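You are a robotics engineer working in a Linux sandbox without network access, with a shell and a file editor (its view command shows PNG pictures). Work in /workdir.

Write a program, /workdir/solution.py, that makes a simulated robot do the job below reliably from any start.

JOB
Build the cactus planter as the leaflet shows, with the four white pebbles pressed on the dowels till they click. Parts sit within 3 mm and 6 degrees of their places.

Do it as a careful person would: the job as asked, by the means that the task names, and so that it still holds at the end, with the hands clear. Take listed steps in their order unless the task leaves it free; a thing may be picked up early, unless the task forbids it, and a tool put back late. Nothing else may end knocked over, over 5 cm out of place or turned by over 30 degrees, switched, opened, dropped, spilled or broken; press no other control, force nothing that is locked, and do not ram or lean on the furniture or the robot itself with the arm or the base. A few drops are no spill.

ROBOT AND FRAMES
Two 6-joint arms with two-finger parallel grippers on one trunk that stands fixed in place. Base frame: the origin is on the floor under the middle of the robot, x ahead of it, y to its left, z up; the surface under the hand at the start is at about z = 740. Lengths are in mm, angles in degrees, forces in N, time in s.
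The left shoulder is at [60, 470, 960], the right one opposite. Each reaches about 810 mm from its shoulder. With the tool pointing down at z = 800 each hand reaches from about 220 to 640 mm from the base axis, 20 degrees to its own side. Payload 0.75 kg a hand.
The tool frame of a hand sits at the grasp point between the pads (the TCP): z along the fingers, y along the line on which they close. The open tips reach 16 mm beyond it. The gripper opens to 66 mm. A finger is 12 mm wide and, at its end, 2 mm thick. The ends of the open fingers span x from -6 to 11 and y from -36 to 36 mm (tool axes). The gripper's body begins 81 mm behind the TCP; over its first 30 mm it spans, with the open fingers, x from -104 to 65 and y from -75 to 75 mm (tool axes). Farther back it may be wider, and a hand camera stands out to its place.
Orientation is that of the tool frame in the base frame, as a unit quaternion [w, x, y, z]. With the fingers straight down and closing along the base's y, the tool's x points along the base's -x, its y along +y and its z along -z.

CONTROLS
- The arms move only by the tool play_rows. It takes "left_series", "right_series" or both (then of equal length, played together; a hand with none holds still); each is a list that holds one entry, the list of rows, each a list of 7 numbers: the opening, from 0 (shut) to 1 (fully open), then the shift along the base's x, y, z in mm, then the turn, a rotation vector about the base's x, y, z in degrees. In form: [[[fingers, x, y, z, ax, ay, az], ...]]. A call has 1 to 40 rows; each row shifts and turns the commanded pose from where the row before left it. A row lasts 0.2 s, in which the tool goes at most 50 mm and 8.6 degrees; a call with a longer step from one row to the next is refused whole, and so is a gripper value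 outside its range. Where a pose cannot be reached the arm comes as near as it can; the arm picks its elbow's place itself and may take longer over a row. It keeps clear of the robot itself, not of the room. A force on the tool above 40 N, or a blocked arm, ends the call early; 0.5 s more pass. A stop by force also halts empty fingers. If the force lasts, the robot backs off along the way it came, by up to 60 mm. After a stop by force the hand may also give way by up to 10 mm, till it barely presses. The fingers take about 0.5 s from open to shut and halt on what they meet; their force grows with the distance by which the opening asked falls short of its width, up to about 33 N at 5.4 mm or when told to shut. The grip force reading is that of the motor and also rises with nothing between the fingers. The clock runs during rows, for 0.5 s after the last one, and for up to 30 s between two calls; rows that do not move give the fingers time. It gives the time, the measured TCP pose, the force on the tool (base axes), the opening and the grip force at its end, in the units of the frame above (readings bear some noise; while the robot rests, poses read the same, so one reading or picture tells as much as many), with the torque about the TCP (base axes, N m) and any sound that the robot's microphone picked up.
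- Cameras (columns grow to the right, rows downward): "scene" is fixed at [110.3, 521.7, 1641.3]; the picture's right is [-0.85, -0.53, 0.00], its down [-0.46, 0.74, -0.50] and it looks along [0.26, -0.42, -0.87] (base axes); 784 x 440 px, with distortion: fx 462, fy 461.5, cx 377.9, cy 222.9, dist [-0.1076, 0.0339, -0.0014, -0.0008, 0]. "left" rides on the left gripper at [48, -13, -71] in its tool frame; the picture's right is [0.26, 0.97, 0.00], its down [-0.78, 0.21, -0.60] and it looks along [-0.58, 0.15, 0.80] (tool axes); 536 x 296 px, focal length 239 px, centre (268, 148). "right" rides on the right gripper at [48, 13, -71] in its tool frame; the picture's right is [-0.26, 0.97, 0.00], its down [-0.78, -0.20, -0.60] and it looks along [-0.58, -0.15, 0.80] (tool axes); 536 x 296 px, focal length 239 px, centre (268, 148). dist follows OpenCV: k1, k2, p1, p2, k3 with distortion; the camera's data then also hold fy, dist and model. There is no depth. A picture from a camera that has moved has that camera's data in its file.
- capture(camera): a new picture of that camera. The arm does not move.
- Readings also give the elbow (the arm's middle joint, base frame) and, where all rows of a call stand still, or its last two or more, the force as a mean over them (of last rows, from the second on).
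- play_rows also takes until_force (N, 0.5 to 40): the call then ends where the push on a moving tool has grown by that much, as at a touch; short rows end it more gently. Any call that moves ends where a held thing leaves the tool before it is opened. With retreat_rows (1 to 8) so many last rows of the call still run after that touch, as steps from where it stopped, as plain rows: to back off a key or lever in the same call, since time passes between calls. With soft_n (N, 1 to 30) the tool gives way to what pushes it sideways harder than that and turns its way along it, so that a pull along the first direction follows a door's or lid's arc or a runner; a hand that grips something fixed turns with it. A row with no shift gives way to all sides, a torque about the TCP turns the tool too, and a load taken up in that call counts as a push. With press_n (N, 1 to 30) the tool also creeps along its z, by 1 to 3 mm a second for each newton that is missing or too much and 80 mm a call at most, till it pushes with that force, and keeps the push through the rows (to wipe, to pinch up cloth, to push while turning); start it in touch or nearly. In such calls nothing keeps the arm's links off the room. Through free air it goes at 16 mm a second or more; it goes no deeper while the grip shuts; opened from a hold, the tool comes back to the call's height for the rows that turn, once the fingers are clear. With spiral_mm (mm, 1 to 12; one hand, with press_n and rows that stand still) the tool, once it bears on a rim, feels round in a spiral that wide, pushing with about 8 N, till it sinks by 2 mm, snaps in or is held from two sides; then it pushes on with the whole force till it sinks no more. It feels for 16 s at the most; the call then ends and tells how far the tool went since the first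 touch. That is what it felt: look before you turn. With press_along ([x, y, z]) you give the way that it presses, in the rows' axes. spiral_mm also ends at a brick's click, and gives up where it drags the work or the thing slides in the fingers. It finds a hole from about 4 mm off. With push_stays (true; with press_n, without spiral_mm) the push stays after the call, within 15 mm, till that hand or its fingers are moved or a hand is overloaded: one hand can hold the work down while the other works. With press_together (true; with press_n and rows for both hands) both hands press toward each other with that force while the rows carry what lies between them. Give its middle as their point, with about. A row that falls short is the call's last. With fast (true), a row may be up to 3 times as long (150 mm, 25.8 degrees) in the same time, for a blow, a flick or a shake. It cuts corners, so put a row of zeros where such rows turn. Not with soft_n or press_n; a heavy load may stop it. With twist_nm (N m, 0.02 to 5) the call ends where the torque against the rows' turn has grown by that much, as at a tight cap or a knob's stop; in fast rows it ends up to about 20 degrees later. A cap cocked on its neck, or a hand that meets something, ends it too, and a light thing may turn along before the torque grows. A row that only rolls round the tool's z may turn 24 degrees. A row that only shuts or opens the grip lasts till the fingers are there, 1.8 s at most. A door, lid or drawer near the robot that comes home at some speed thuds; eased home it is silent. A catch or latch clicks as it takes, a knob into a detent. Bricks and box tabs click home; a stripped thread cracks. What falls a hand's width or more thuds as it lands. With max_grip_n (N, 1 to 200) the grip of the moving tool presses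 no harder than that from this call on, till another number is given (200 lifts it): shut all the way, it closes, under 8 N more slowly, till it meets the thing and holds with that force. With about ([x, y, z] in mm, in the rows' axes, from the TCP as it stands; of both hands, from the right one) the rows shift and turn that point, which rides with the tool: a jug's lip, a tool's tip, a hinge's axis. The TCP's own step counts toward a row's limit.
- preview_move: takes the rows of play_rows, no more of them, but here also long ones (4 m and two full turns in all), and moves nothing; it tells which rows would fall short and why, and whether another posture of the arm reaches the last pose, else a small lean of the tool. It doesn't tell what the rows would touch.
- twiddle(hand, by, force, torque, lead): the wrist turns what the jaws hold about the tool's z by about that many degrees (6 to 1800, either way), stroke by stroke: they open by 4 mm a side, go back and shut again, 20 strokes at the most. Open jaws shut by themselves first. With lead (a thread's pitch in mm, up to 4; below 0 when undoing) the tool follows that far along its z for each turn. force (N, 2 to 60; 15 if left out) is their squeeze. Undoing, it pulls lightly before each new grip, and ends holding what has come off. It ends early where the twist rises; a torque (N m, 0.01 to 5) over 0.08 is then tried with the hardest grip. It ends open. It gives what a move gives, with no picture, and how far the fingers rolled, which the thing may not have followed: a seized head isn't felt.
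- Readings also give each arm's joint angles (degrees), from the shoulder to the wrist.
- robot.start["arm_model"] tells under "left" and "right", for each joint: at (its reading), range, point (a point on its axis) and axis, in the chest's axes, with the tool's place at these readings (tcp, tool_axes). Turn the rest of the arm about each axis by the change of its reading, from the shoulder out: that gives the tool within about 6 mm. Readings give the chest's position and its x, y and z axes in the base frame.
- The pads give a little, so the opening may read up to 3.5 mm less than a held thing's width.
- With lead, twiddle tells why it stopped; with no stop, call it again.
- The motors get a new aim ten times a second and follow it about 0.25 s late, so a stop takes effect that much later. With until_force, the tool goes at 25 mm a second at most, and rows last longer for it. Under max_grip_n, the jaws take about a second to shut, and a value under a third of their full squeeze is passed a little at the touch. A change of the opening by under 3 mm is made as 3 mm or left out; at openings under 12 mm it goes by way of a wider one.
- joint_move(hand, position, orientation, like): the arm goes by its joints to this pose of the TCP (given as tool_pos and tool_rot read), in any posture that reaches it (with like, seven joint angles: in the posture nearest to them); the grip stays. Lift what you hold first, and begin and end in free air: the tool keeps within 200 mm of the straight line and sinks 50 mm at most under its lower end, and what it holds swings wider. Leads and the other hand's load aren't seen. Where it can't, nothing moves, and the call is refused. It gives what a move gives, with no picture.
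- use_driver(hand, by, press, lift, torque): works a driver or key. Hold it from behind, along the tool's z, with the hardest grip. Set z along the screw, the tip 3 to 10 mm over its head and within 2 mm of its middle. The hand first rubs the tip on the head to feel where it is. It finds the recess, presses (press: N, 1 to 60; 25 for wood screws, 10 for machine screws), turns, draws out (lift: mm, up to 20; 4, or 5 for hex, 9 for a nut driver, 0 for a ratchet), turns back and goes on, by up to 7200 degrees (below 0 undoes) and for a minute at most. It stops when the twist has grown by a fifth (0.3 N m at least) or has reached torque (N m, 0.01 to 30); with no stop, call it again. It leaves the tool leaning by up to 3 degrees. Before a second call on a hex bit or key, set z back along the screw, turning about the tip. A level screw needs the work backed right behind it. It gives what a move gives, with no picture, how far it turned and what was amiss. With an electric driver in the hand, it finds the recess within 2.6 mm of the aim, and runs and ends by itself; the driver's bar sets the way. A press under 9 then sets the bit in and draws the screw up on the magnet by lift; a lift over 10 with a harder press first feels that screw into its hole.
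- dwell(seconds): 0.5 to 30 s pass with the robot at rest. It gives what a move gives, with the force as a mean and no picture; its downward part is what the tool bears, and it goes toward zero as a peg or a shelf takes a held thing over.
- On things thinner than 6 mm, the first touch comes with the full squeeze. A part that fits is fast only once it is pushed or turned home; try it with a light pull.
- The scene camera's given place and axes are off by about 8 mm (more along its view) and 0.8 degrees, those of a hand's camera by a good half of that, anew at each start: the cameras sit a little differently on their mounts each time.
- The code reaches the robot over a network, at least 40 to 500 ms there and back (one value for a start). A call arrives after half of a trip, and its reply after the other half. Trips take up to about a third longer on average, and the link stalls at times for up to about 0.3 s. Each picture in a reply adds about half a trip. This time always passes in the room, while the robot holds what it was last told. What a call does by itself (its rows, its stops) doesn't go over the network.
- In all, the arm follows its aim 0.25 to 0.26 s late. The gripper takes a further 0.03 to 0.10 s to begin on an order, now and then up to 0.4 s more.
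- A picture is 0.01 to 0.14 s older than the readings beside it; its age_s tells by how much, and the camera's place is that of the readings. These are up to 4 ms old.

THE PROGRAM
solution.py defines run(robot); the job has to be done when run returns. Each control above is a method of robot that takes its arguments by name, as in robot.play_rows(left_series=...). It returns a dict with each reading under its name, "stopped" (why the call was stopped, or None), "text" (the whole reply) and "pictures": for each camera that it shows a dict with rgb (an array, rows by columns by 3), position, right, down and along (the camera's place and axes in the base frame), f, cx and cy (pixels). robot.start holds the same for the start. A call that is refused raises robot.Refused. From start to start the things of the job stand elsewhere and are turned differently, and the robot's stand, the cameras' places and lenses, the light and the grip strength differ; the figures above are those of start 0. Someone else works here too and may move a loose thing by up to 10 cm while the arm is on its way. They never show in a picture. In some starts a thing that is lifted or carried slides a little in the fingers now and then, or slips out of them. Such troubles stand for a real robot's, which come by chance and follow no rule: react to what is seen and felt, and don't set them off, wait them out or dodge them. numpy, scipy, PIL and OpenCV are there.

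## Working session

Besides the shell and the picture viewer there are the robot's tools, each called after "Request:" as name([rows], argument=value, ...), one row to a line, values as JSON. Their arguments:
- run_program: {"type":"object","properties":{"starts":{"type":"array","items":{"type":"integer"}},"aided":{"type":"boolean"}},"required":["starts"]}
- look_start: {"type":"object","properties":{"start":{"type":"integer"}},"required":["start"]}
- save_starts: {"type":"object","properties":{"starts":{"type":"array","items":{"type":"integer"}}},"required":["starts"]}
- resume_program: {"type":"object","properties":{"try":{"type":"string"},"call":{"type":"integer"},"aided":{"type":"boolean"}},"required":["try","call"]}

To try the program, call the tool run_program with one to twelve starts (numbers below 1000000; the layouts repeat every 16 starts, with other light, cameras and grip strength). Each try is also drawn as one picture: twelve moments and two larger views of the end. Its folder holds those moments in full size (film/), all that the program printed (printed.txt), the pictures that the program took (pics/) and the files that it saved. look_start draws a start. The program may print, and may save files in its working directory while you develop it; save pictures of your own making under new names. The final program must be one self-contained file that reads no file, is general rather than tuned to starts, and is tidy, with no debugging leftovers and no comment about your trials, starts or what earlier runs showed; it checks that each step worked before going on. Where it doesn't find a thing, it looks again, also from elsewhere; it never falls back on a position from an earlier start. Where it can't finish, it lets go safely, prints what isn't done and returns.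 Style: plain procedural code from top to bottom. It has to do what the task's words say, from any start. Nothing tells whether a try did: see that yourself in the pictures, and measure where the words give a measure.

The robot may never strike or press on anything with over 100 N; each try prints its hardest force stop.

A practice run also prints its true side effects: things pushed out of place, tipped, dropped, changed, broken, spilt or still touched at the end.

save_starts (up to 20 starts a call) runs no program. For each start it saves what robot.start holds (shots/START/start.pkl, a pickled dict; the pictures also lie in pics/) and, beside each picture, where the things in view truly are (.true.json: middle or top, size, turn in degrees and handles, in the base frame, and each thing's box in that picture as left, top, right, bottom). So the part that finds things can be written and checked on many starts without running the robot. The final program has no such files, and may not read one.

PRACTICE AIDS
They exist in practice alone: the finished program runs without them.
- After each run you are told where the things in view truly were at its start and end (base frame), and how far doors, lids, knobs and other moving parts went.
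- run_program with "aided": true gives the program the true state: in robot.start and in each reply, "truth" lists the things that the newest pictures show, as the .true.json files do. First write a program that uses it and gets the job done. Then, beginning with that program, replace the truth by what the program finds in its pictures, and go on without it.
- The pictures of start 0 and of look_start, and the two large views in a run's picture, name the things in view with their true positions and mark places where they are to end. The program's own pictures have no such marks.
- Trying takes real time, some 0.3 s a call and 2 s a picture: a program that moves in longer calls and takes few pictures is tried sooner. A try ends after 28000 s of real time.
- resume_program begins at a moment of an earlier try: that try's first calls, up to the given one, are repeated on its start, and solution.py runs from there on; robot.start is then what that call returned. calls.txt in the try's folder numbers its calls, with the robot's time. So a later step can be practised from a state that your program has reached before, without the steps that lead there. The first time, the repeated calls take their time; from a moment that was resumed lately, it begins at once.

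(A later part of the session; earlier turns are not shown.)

```bash
cd /workdir; cat src/p4*.py src/p5*.py
```

```text
# ---------------------------------------------------------------- what is known

ARM_DOUBT = np.r_[np.array([1.0, 0.6, 0.8, 2.4, 1.5, 2.0]) * DEG,  # joint offsets
                  np.full(3, 0.4 * DEG), 4, 4, 4,  # camera mount
                  np.full(3, 0.25 * DEG), 4, 3, 2,  # shoulder
                  1, 1]  # upper arm and forearm
VIEW_DOUBT = np.r_[np.full(3, 0.06 * DEG), np.full(3, 0.25)]
SIZE_DOUBT = 0.3  # how far a whole outline may lie outside or inside the shape
GLARE = 0.12  # pixels by which the bright side of an edge spreads over the dark side


def new_world(robot):
    """The unknowns are both arms' calibration and every thing's pose.

    spread is their covariance, drift how far they have been moved since it was last updated."""
    doubt = np.r_[ARM_DOUBT, ARM_DOUBT, np.ones(6 * 22)]
    world = SimpleNamespace(robot=robot, arms={hand: new_arm(hand) for hand in HANDS}, things=[],
                            spread=np.diag(doubt**2), drift=np.zeros(len(doubt)), clutter=np.full((1, 1), TABLE),
                            base=None, seats=leaflet(), clicks=0, surveys=0, dice=np.random.default_rng(0))
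    for i, arm in enumerate(world.arms.values()):
        arm.slot = slice(20 * i, 20 * i + 20)
    note(world, robot.start)
    return world


def doubts(across, height, lean, yaw):
    """Standard deviations of a pose, from mm and degrees."""
    return np.array([lean * DEG, lean * DEG, yaw * DEG, across, across, height])


def loosen(world, thing, doubt):
    """Forgets how well the thing's pose was known."""
    world.spread[thing.slot, :] = world.spread[:, thing.slot] = world.drift[thing.slot] = 0
    world.spread[thing.slot, thing.slot] = np.diag(doubt**2)


def add_thing(world, kind, pose, doubt):
    """A thing's pose is given in the frame of its holder: the room, an arm's tool or another thing."""
    first = min(set(range(40, len(world.spread), 6)) - {thing.slot.start for thing in world.things})
    thing = SimpleNamespace(kind=kind, pose=pose, holder=None, slot=slice(first, first + 6))
    world.things.append(thing)
    loosen(world, thing, doubt)
    return thing


def forget(world, thing):
    world.things = [other for other in world.things if other is not thing]


def riders(world, thing):
    return [other for other in world.things if other.holder is thing]


def holder_frame(thing, view=None):
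    if thing.holder is None:
        return np.eye(4)
    if not hasattr(thing.holder, "hand"):
        return pose_of(thing.holder, view)
    if view is not None and view.arm is thing.holder:
        return tool_at(view.arm.true, view.joints)
    return tool_of(thing.holder)


def pose_of(thing, view=None):
    return holder_frame(thing, view) @ thing.pose


# ---------------------------------------------------------------- pictures

def new_view(arm, picture):
    camera = pose_from(np.array([picture[way] for way in ("right", "down", "along")]).T, picture["position"])
    return SimpleNamespace(arm=arm, joints=joints_for(arm.stated, camera @ inverse(arm.stated.mount)),
                           opening=arm.opening, rgb=np.ascontiguousarray(picture["rgb"], np.uint8),
                           focus=picture["f"], middle=np.array([picture["cx"], picture["cy"]]) - 0.5)


def camera_of(view):
    return tool_at(view.arm.true, view.joints) @ view.arm.true.mount


def pixels_of(view, camera, points):
    """Where points show in the picture; those behind the camera fall far outside it."""
    seen = (points - camera[:3, 3]) @ camera[:3, :3]
    pixels = seen[..., :2] / np.maximum(seen[..., 2:], 1) * view.focus + view.middle
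    return np.where(seen[..., 2:] > 15, pixels, -1e4)


def pixel_rays(view, camera, stride):
    rows, columns = np.mgrid[0:view.rgb.shape[0]:stride, 0:view.rgb.shape[1]:stride]
    pixels = np.c_[columns.ravel(), rows.ravel()] + (stride - 1) / 2
    return np.c_[(pixels - view.middle) / view.focus, np.ones(len(pixels))] @ camera[:3, :3].T, rows.shape


def sample(image, pixels):
    """The image's values at an array of pixels with two leading axes; 0 outside it."""
    pixels = np.clip(pixels, -100, 2000).astype(np.float32)
    return cv2.remap(image, pixels[..., 0], pixels[..., 1], cv2.INTER_LINEAR)


def mask_fingers(view, margin=1.0):
    """view.clear becomes 1 where the fingers leave the picture free."""
    rays, shape = pixel_rays(view, view.arm.true.mount, 4)
    clear = np.ones(len(rays), np.float32)
    for side, pieces in FINGERS.items():
        for piece in pieces:
            hits = hit_distances(piece, shift(y=side * view.opening / 2), view.arm.true.mount[:3, 3], rays, margin)
            clear[np.isfinite(hits)] = 0
    view.clear = cv2.resize(clear.reshape(shape), view.rgb.shape[1::-1])


# hue in degrees, its tolerance, and the least saturation
HUES = {"blue": (152, 32, 0.16), "orange": (-37, 17, 0.36), "red": (2, 17, 0.3), "pink": (29, 13, 0.35),
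        "yellow": (-83, 12, 0.42), "lime": (-107, 12, 0.27), "green": (-127, 13, 0.24), "teal": (-151, 14, 0.22),
        "wood": (-60, 14, 0.31)}


def ramp(values, zero, one):
    return np.clip((values - zero) / (one - zero), 0, 1)


def table_colour(views):
    """The colour that the bare table has in one camera."""
    grid = np.stack(np.meshgrid(np.arange(320, 620, 8), np.arange(-500, 500, 8), [TABLE]), -1)[:, :, 0]
    colours = []
    for view in views:
        pixels = pixels_of(view, camera_of(view), grid)
        colours.append(sample(view.rgb, pixels)[sample(view.clear, pixels) > 0.99])
    colours = np.concatenate(colours).astype(float) + 1
    warmth = colours[:, 0] / colours[:, 2]
    colours = colours[(warmth > 1.08) & (warmth < 1.7) & (colours[:, 1] > 90)]
    if len(colours) < 500:
        raise Trouble("the table is not to be seen")
    unclipped = colours[colours.max(1) < 250]
    return np.median(unclipped if len(unclipped) > 200 else colours, 0)


def paint(view):
    """view.maps tells for each colour how much each pixel looks like it, from 0 to 255."""
    smooth = cv2.GaussianBlur(view.rgb.astype(np.float32), (0, 0), 0.7)
    red, green, blue = cv2.split(np.log(smooth / view.arm.table_colour.astype(np.float32) + 0.04))
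    across, upward = red - green + 0.09, blue - green - 0.17
    hue, saturation = np.degrees(np.arctan2(upward, across)), np.hypot(across, upward)
    light = np.maximum(red, np.maximum(green, blue - 0.17))
    maps = {name: ramp(abs((hue - middle + 180) % 360 - 180), 1.3 * width, 0.7 * width)
            * ramp(saturation, 0.8 * least, 1.2 * least) for name, (middle, width, least) in HUES.items()}
    maps["blue"] *= ramp(light, -1.1, -0.7)
    maps["dark"] = np.maximum(ramp(light, -0.45, -0.75) * (1 - maps["orange"]), maps["red"])
    maps["white"] = ramp(saturation, 0.18, 0.09) * ramp(light, -0.6, -0.3)
    table = ramp(np.hypot(red - green, blue - green), 0.12, 0.06) * ramp(light, -0.8, -0.5)
    maps["pebble"] = 0.4 * maps["white"] + 0.6 * ramp(blue, -0.4, 0.6)
    maps["bare"] = np.maximum(table, ramp(smooth[..., 1], 235, 248))
    grain = cv2.GaussianBlur(abs(green - cv2.medianBlur(green, 5)), (0, 0), 4)
    maps["gravel"] = ramp(grain, 0.006, 0.018) * ramp(cv2.GaussianBlur(saturation, (0, 0), 3), 0.3, 0.22) \
        * ramp(cv2.GaussianBlur(light, (0, 0), 3), -0.7, -0.4)
    maps["planter"] = np.maximum(maps["orange"], np.maximum(maps["dark"], maps["gravel"]))
    view.maps = {name: (values * 255).astype(np.uint8) for name, values in maps.items()}


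# ---------------------------------------------------------------- fitting outlines

def hidden(world, view, eye, points):
    """Which points lie behind a known thing."""
    out = np.zeros(len(points), bool)
    for thing in world.things:
        pose = pose_of(thing, view)
        for piece in SHAPES[thing.kind]:
            out |= hit_distances(piece, pose, eye, points - eye, -0.3) < 0.995
    return out


def outline(world, view, things):
    """Visible points on the outlines of the things, with the outward direction in the picture."""
    camera = camera_of(view)
    eye = camera[:3, 3]
    parts = []
    for number, thing in enumerate(things):
        pose = pose_of(thing, view)
        local_eye = apply(inverse(pose), eye)
        for piece in SHAPES[thing.kind]:
            facing = np.einsum("nij,nj->ni", piece.faces, local_eye - piece.points) > 0
            rim = facing[:, 0] != facing[:, 1]
            points, ways = piece.points[rim], piece.ways[rim]
            outward = np.cross(ways, points - local_eye)
            outward *= (np.sign(((points - piece.centre) * outward).sum(1)) / length(outward))[:, None]
            points = points + piece.rounding * (outward - piece.faces[rim].sum(1))
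            parts.append((np.full(len(points), number), np.full(len(points), COLOURS.index(piece.colour)), points,
                          apply(pose, points), ways @ pose[:3, :3].T, outward @ pose[:3, :3].T))
    owner, colour, local, points, ways, outward = map(np.concatenate, zip(*parts))
    pixels = pixels_of(view, camera, points)
    keep = sample(view.clear, pixels[None])[0] > 0.5
    keep[keep] = ~hidden(world, view, eye, points[keep])
    normals = (outward @ camera[:3, :3])[:, :2]
    span = np.minimum(length(pixels_of(view, camera, points + ways) - pixels), 20)
    scale = view.focus / length(points - eye)
    return SimpleNamespace(owner=owner[keep], colour=colour[keep], local=local[keep], pixels=pixels[keep],
                           normals=normals[keep] / length(normals[keep])[:, None], span=span[keep], scale=scale[keep])


def find_edges(world, view, things, reach):
    """Looks up to reach pixels to both sides of each outline point for the true edge.

    Far searches go by where the piece's colour ends, near ones by the sharpest change there."""
    edges = outline(world, view, things)
    rows = np.arange(len(edges.owner))
    edges.off, edges.trust = np.zeros(len(rows)), np.zeros(len(rows))
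    if not len(rows):
        return edges
    stride, width = max(0.5, reach / 12), 5
    steps = int(reach / stride) + width + 1
    offsets = np.arange(-steps, steps + 1) * stride
    inner = slice(width, -width)
    lines = edges.pixels[:, None] + edges.normals[:, None] * offsets[:, None]
    beside = edges.normals[:, None, ::-1] * [1, -1]
    colours = sum(sample(view.rgb, lines + beside * k).astype(np.float32) for k in (-1, 0, 1)) / 3
    change = (np.roll(colours, -1, 1) - np.roll(colours, 1, 1))[:, inner]
    contrast = length(change)
    ends = np.zeros(contrast.shape, np.float32)
    for index in np.unique(edges.colour):
        name, own = COLOURS[index], edges.colour == index
        if name == "hole":
            contrast[own] = np.maximum(change[own].sum(2), 0) / np.sqrt(3)
        if name in view.maps:
            step = np.r_[np.ones(width), 0, -np.ones(width)][None] / width / 255
            ends[own] = cv2.filter2D(sample(view.maps[name], lines[own]), cv2.CV_32F, step)[:, inner]
        else:
            ends[own] = np.minimum(contrast[own] / 40, 1)
    clear = cv2.erode(sample(view.clear, lines), np.ones((1, 7)))[:, inner] > 0.6
    signal = ends if reach > 4 else contrast
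    peaks = (signal >= np.roll(signal, 1, 1)) & (signal >= np.roll(signal, -1, 1)) & clear
    peaks[:, [0, -1]] = False
    strength = peaks * (ends if reach > 4 else contrast * np.clip(ends + 0.2, 0, 1))
    best = np.clip((strength * np.exp(-0.5 * (offsets[inner] / reach) ** 2)).argmax(1), 1, signal.shape[1] - 2)
    low, peak, high = (signal[rows, best + k] for k in (-1, 0, 1))
    edges.off = offsets[inner][best] + stride * np.clip((high - low) / (4 * peak - 2 * low - 2 * high + 1e-3), -1, 1)
    edges.off += GLARE * np.sign(change[rows, best].sum(1))
    edges.trust = ramp(strength[rows, best], *((0.2, 0.6) if reach > 4 else (1.5, 7)))
    edges.span *= clear[:, clear.shape[1] // 2]
    return edges


def influence(world, view, thing, origin):
    """How each unknown, and last the view's own error, moves the thing against the camera."""
    arm = view.arm
    out = np.zeros((6, len(world.spread) + 6))
    out[:, -6:] = twists(camera_of(view), origin)
    own = out[:, arm.slot]
    own[:, 6:12] = -out[:, -6:]
    while True:
        frame = holder_frame(thing, view).copy()
        frame[:3, 3] = pose_of(thing, view)[:3, 3]
        out[:, thing.slot] = twists(frame, origin)
        if thing.holder is None or hasattr(thing.holder, "hand"):
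            break
        thing = thing.holder
    if thing.holder is arm:
        out[:, -6:] = 0
        return out
    links = arm_links(arm.true, view.joints)
    own[:, :6] = -joint_twists(arm.true, view.joints, origin)
    own[:, 12:18] = -twists(arm.true.shoulder, origin)
    own[3:, 18:] = -np.c_[links[1][:3, 2], links[2][:3, 0]]
    return out


def misfits(view, camera, pose, edges, rows):
    """How far outline points lie outside their edges, and how that grows as the thing moves."""
    points = apply(pose, edges.local[rows])
    seen = (points - camera[:3, 3]) @ camera[:3, :3]
    normals = edges.normals[rows]
    slopes = seen[:, :2] / seen[:, 2:]
    errors = ((slopes * view.focus + view.middle - edges.pixels[rows]) * normals).sum(1) - edges.off[rows]
    pull = (np.c_[normals, -(normals * slopes).sum(1)] * view.focus / seen[:, 2:]) @ camera[:3, :3].T
    return errors, np.c_[np.cross(points - pose[:3, 3], pull), pull]


def solve_out(matrix, vector, doubt):
    """Normal equations without their last unknowns, which have this doubt."""
    n = len(matrix) - len(doubt)
    gain = np.linalg.solve(matrix[n:, n:] + np.diag(doubt**-2.0), matrix[n:, :n]).T
    return matrix[:n, :n] - gain @ matrix[n:, :n], vector[:n] - gain @ vector[n:]


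def view_equations(world, view, things, edges, blur):
    camera = camera_of(view)
    size = len(world.spread) + 6
    matrix, vector = np.zeros((size, size)), np.zeros(size)
    for number, thing in enumerate(things):
        rows = (edges.owner == number) & (edges.trust > 0)
        if rows.sum() < 4:
            continue
        pose = pose_of(thing, view)
        errors, slopes = misfits(view, camera, pose, edges, rows)
        weights = edges.trust[rows] * np.minimum(edges.span[rows] / 3, 1) / (1 + (errors / (1.6 * blur)) ** 2) ** 2 / blur**2
        holes = edges.colour[rows] == COLOURS.index("hole")
        slopes = np.c_[slopes, slopes, edges.scale[rows] * holes, edges.scale[rows] * ~holes]
        shape_doubt = np.r_[np.full(3, 0.1 / length(CORNERS[thing.kind]).max()), np.full(3, 0.1), SIZE_DOUBT, SIZE_DOUBT]
        small, side = solve_out(slopes.T @ (slopes * weights[:, None]), slopes.T @ (weights * errors), shape_doubt)
        moves = influence(world, view, thing, pose[:3, 3])
        matrix += moves.T @ small @ moves
        vector += moves.T @ side
    return solve_out(matrix, vector, VIEW_DOUBT)


def take_step(world, step):
    world.drift += step
    for arm in world.arms.values():
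        build, change = arm.true, step[arm.slot]
        build.offsets = build.offsets + change[:6]
        build.mount = build.mount @ nudge(change[6:12])
< truncated lines 312-335 >
...ad = (spread + spread.T) / 2
        world.drift[:] = 0


def support(world, views, things):
    """The length, in pixels, of the things' visible outline, and the share of it that lies on edges."""
    seen = matched = 0.0
    for view in views:
        edges = find_edges(world, view, things, 2.5)
        seen += edges.span.sum()
        matched += (edges.span * edges.trust * ramp(abs(edges.off) / np.maximum(1, 0.7 * edges.scale), 1.6, 0.6)).sum()
    return seen, matched / max(seen, 1)


def snapshot(world):
    return (world.spread.copy(), world.drift.copy(), [(arm, copy(arm.true)) for arm in world.arms.values()],
            [(thing, thing.pose, thing.holder) for thing in world.things])


def restore(world, saved):
    spread, drift, builds, things = saved
    world.spread, world.drift = spread.copy(), drift.copy()
    world.things = [thing for thing, _, _ in things]
    for arm, build in builds:
        arm.true = copy(build)
    for thing, pose, holder in things:
        thing.pose, thing.holder = pose, holder


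# ---------------------------------------------------------------- finding things

CELL = 3.0
FOUND = 0.5  # the share of a thing's outline that must lie on edges
WHOLE_TABLE = (200, 740, -660, 660)
BOARDS = ("slat board", "cactus board")
CACTI = ("flat cactus", "round cactus", "tall cactus")
KIT = {"base": 1, "bed": 1, "long slat": 4, "short slat": 2, **dict.fromkeys(CACTI, 1), "pebble": 4}
# the colour map that shows a thing from above, its size there, and heights at which to look for it
TOPS = {"base": ("orange", 196, 106, [756]), "bed": ("gravel", 140, 50, [796]),
        "long slat": ("dark", 190, 22, [756]), "short slat": ("red", 100, 22, [756]),
        "pebble": ("pebble", 20, 20, [757]), "round cactus": ("lime", 24, 24, [760, 776]),
        "tall cactus": ("green", 19, 19, [755, 785]), "flat cactus": ("teal", 19, 19, [753, 780])}


def grid_of(region, z):
    xs, ys = np.meshgrid(np.arange(region[0], region[1], CELL), np.arange(region[2], region[3], CELL), indexing="ij")
    return np.dstack([xs, ys, np.full(xs.shape, z)]).astype(np.float32)


def covered(view, things):
    """A mask of the pixels that these things fill."""
    camera = camera_of(view)
    mask = np.zeros(view.rgb.shape[:2], np.uint8)
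    for thing in things:
        pose = pose_of(thing, view)
        for piece in SHAPES[thing.kind]:
            pixels = pixels_of(view, camera, apply(pose, piece.corners))
            if pixels.min() > -1e4:
                cv2.fillConvexPoly(mask, cv2.convexHull(pixels.round().astype(np.int32)), 1)
    return cv2.dilate(mask, np.ones((5, 5))) > 0


def from_above(views, images, grid):
    """The images' weighted sum at the points of a level grid, and the sum of the weights."""
    out = np.zeros(grid.shape[:2] + (2,), np.float32)
    for view, image in zip(views, images):
        camera = camera_of(view).astype(np.float32)
        pixels = pixels_of(view, camera, grid)
        squared = (grid[..., 0] - camera[0, 3]) ** 2 + (grid[..., 1] - camera[1, 3]) ** 2
        height = max(camera[2, 3] - grid[0, 0, 2], 1)
        weight = sample(view.clear, pixels) * (height**2 / (squared + height**2)) ** 3 * min(300 / height, 1.2) ** 2
        out[..., 0] += sample(image, pixels) * weight / 255
        out[..., 1] += weight
    return out


def box_contrast(above, size_x, size_y, yaw):
    """How much more of the colour lies in a turned box around each cell than just outside it."""
    half = int(np.hypot(size_x, size_y) / 2 / CELL) + 5
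    xs, ys = np.mgrid[-half:half + 1, -half:half + 1] * CELL
    along = abs(xs * np.cos(yaw) + ys * np.sin(yaw)) - size_x / 2
    across = abs(ys * np.cos(yaw) - xs * np.sin(yaw)) - size_y / 2
    means = []
    for zone in (np.maximum(along, across) < 0, (along < 0) & (abs(across - 6) < 4.5), (across < 0) & (abs(along - 6) < 4.5)):
        means.append(cv2.filter2D(above, -1, (zone / zone.sum()).astype(np.float32), borderType=cv2.BORDER_CONSTANT))
    inside, sides, ends = (mean[..., 0] / (mean[..., 1] + 0.02) for mean in means)
    return (inside - (sides + ends) / 2) * ramp(means[0][..., 1], 0.1, 0.5)


def candidates(world, views, kind, region, count):
    """The likeliest places of a thing of this kind: point and yaw."""
    colour, size_x, size_y, heights = TOPS[kind]
    parts = [thing for thing in world.things if thing.kind in KIT and thing.kind != "base"]
    if kind == "base" and world.seats[0].thing:
        colour, heights, parts = "planter", [760, 790], []
    images = [view.maps[colour] * ~covered(view, parts) if kind != "pebble" else view.maps[colour] for view in views]
    yaws = [0.0] if size_x < 30 else np.arange(0, 180, 5 if size_x > 3 * size_y else 7.5) * DEG
    trials, scores = [], []
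    for z in heights:
        grid = grid_of(region, z)
        above = from_above(views, images, grid)
        seen = ramp(above[..., 1], 0.02, 0.2)
        above = np.dstack([above[..., 0] / (above[..., 1] + 1e-3) * seen, seen])
        trials += [(z, yaw) for yaw in yaws]
        scores += [box_contrast(above, size_x, size_y, yaw) for yaw in yaws]
    score, which = np.max(scores, 0), np.argmax(scores, 0)
    score[height_at(world.clutter, grid) > TABLE] = 0
    found = []
    while len(found) < count and score.max() > 0.04:
        cell = np.unravel_index(score.argmax(), score.shape)
        z, yaw = trials[which[cell]]
        found.append((np.array([*grid[cell][:2], z], float), yaw))
        near = apply(inverse(flat_pose(*found[-1][0], yaw)), grid)
        score[(abs(near[..., 0]) < size_x / 2 + 12) & (abs(near[..., 1]) < size_y / 2 + 9)] = 0
    return found


def height_at(heights, points):
    """Looks points up in a map of the whole table."""
    rows = np.clip(((points[..., 0] - WHOLE_TABLE[0]) / CELL + 0.5).astype(int), 0, heights.shape[0] - 1)
    columns = np.clip(((points[..., 1] - WHOLE_TABLE[2]) / CELL + 0.5).astype(int), 0, heights.shape[1] - 1)
    return heights[rows, columns]


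def ground_under(world, points):
    """The height of the table, board, base plate or seated bed under each point."""
    points = np.atleast_2d(points)
    ground = np.full(len(points), TABLE)
    for thing in world.things:
        if thing.kind in (*BOARDS, "base") or thing.kind == "bed" and thing.holder is world.base:
            pose, corners = pose_of(thing), SHAPES[thing.kind][0].corners
            over = (abs(apply(inverse(pose), points)[:, :2]) < corners.max(0)[:2]).all(1)
            ground[over] = np.maximum(ground[over], pose[2, 3] + corners[:, 2].max())
    return ground


def set_down(world, kind, pose):
    """The pose raised or lowered until the thing rests on the ground under its middle."""
    if kind in BOARDS or kind == "base":
        return shift(z=TABLE + (PLATE / 2 if kind == "base" else 4) - pose[2, 3]) @ pose
    return shift(z=ground_under(world, pose[:3, 3])[0] - apply(pose, CORNERS[kind])[:, 2].min()) @ pose


def ways_to_lie(kind, yaw):
    """Groups of turns in which such a thing comes to rest, the usual first, each with its doubt."""
    level, loose = doubts(6, 0.3, 0.2, 20), doubts(6, 4, 12, 20)
    around = np.arange(0, 360, 45) * DEG
    if kind.endswith("slat"):
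        return [[(turn(2, yaw), doubts(6, 5, 8, 6))],
                [(turn(2, yaw) @ turn(0, roll * DEG), doubts(6, 5, 12, 6)) for roll in (-35, 35, 90)]]
    if kind == "pebble":
        level = doubts(6, 0.3, 0.2, 0.1)
        return [[(np.eye(4), level), (turn(0, np.pi), level)]
                + [(turn(2, angle) @ turn(0, np.pi / 2), doubts(6, 0.7, 4, 25)) for angle in around]]
    if kind in CACTI:
        tilts = (75, 115) if kind == "round cactus" else (90,)
        return [[(turn(2, angle), level) for angle in around[:4]],
                [(turn(2, angle) @ turn(0, tilt * DEG), loose) for angle in around for tilt in tilts]]
    return [[(turn(2, yaw), level)]]


def nearest_views(views, point, count):
    """The views that show the point largest and from above."""
    def merit(view):
        camera = camera_of(view)
        ring = point + circle(8) * 15
        return sample(view.clear, pixels_of(view, camera, ring)[None]).mean() / length(camera[:3, 3] - point)
    ranked = sorted(views, key=merit, reverse=True)
    return [view for view in ranked[:count] if merit(view) > 0]


def hollowness(views, pose):
    """Above 0 if the views show a dark hole in the foot of a pebble posed so, below 0 if they show none."""
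    rings = apply(pose, [circle(12) * radius - UP * PEBBLE / 2 for radius in (1.2, 2.4, 6.5, 7.5)])
    total = 0.0
    for view in views:
        camera = camera_of(view)
        ray, pixels = rings.mean((0, 1)) - camera[:3, 3], pixels_of(view, camera, rings)
        facing, light = ray @ pose[:3, 2] / length(ray), sample(view.rgb, pixels).sum(2)
        if facing > 0.15 and sample(view.clear, pixels).min() > 0.5:
            total += (1 - light[:2].mean() / max(np.median(light[2:]), 1) - 0.35 * facing) * facing / length(ray)
    return total


def recognise(world, views, thing, point, yaw):
    """Tries the ways in which the thing may lie at the point, gives it the best one and returns its support."""
    views, whole = nearest_views(views, point, 6), [thing] + riders(world, thing)
    saved = snapshot(world)
    best = (-np.inf, 0.0, thing.pose, doubts(6, 4, 12, 20))
    scale = max([view.focus / length(camera_of(view)[:3, 3] - point) for view in views], default=1)
    for group in ways_to_lie(thing.kind, yaw):
        for rotation, doubt in group:
            thing.pose = set_down(world, thing.kind, shift(*point) @ rotation)
            loosen(world, thing, doubt)
            adjust(world, views, whole, [7 * scale, 4.5 * scale, 3, 2], learn=False)
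            seen, share = support(world, views, whole)
            if seen > 40 and seen * (share - 0.4) > best[0]:
                best = (seen * (share - 0.4), share, thing.pose, doubt)
            restore(world, saved)
        if best[1] > 0.8:
            break
    _, share, thing.pose, doubt = best
    if thing.kind == "pebble":
        thing.pose = max(thing.pose, thing.pose @ turn(0, np.pi), key=lambda pose: hollowness(views, pose))
    loosen(world, thing, doubt)
    say("  recognise", thing.kind, share, thing.pose[:3, 3], lean_of(thing.pose) / DEG) #dev
    return share


def overlaps(world, thing):
    """Whether the thing would lie within another one."""
    points = apply(thing.pose, np.r_[np.zeros((1, 3)), SHAPES[thing.kind][0].corners * 0.3])
    for other in world.things:
        planes = SHAPES[other.kind][0].planes
        depth = (apply(inverse(pose_of(other)), points) @ planes[:, :3].T + planes[:, 3]).max(1)
        if other is not thing and (depth < -1).mean() > 0.4:
            return True
    return False


def missing(world, kind):
    return KIT[kind] - sum(thing.kind == kind for thing in world.things)


def discover(world, views, kind, region=WHOLE_TABLE):
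    """Adds the things of this kind that the views show and that are not yet known."""
    if not missing(world, kind):
        return
    for point, yaw in candidates(world, views, kind, region, KIT[kind] + 4):
        thing = add_thing(world, kind, shift(*point), doubts(6, 4, 12, 20))
        if recognise(world, views, thing, point, yaw) < FOUND or overlaps(world, thing):
            forget(world, thing)
        if not missing(world, kind):
            break


def map_clutter(world, views):
    """The heights of whatever is on the table but not of the kit, as far as no view shows bare table through it."""
    images = [np.where(covered(view, world.things), 255, view.maps["bare"]).astype(np.uint8) for view in views]
    filled = grid_of(WHOLE_TABLE, 0)[..., 0] > 340
    heights = np.full(filled.shape, TABLE, np.float32)
    for z in np.arange(TABLE + 10, TABLE + 200, 25):
        above = from_above(views, images, grid_of(WHOLE_TABLE, z))
        filled &= above[..., 0] <= 0.3 * above[..., 1]
        filled = cv2.morphologyEx(filled.astype(np.uint8), cv2.MORPH_OPEN, np.ones((11, 11))) > 0
        heights[filled] = z + 20
    world.clutter = cv2.dilate(heights, np.ones((5, 5)))


def blue_patches(views):
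    """The middles of the two largest blue patches, the left one first, with yaws of at most 45 degrees."""
    grid = grid_of(WHOLE_TABLE, TABLE + 8)
    above = from_above(views, [view.maps["blue"] for view in views], grid)
    blue = above[..., 0] / (above[..., 1] + 0.02)
    filled = cv2.morphologyEx(blue, cv2.MORPH_CLOSE, np.ones((15, 15))) > 0.5
    labels = cv2.connectedComponents(cv2.morphologyEx(filled.astype(np.uint8), cv2.MORPH_OPEN, np.ones((21, 21))))[1]
    found = []
    for _ in BOARDS:
        mean = cv2.blur(blue, (75, 75), borderType=cv2.BORDER_CONSTANT) * (labels > 0)
        cell = np.unravel_index(mean.argmax(), mean.shape)
        if mean[cell] < 0.25:
            raise Trouble("the two boards are not to be seen")
        patch = (labels == labels[cell]) & (length(grid - grid[cell]) < 195)
        middle, _, angle = cv2.minAreaRect(np.ascontiguousarray(grid[patch][:, :2]))
        found.append((np.array([*middle, TABLE]), ((angle + 45) % 90 - 45) * DEG))
        blue[patch] = labels[patch] = 0
    return sorted(found, key=lambda patch: -patch[0][1])


def calibrate(world, views):
    """Finds both arms' true geometry from the boards and the base, which are large enough to find without it."""
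    for view in views:
        mask_fingers(view, 5)
    for arm in world.arms.values():
        arm.table_colour = table_colour([view for view in views if view.arm is arm])
    for view in views:
        paint(view)
    orange = candidates(world, views, "base", WHOLE_TABLE, 1)
    if not orange:
        raise Trouble("the base is not to be seen")
    places = blue_patches(views) + orange
    blank, trials = snapshot(world), []
    for quarters in ((1, 1, 2), (0, 1, 2), (1, 0, 2), (0, 0, 2)):
        restore(world, blank)
        for kind, (point, yaw), quarter in zip((*BOARDS, "base"), places, quarters):
            pose = set_down(world, kind, flat_pose(*point, yaw - quarter * np.pi / 2))
            add_thing(world, kind, pose, doubts(20, 0.05, 0.02, 10))
        adjust(world, views, world.things, [50, 40, 30, 24, 18, 14, 10, 7, 5, 3], learn=False)
        trials.append((min(support(world, views, [thing])[1] for thing in world.things), snapshot(world)))
        if trials[-1][0] > 0.7:
            break
    share, best = max(trials, key=lambda trial: trial[0])
    say("calibrated", [trial[0] for trial in trials]) #dev
    if share < FOUND:
        restore(world, blank)
        raise Trouble("the boards and the base are not clearly seen")
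    restore(world, best)
    for view in views:
        mask_fingers(view)
    board = world.things[1]
    ways, shares = (board.pose, board.pose @ turn(2, np.pi)), []
    for board.pose in ways:
        shares.append(support(world, views, [board])[1])
    board.pose = ways[np.argmax(shares)]
    adjust(world, views, world.things, [3, 2])
    world.base = world.things[2]
```

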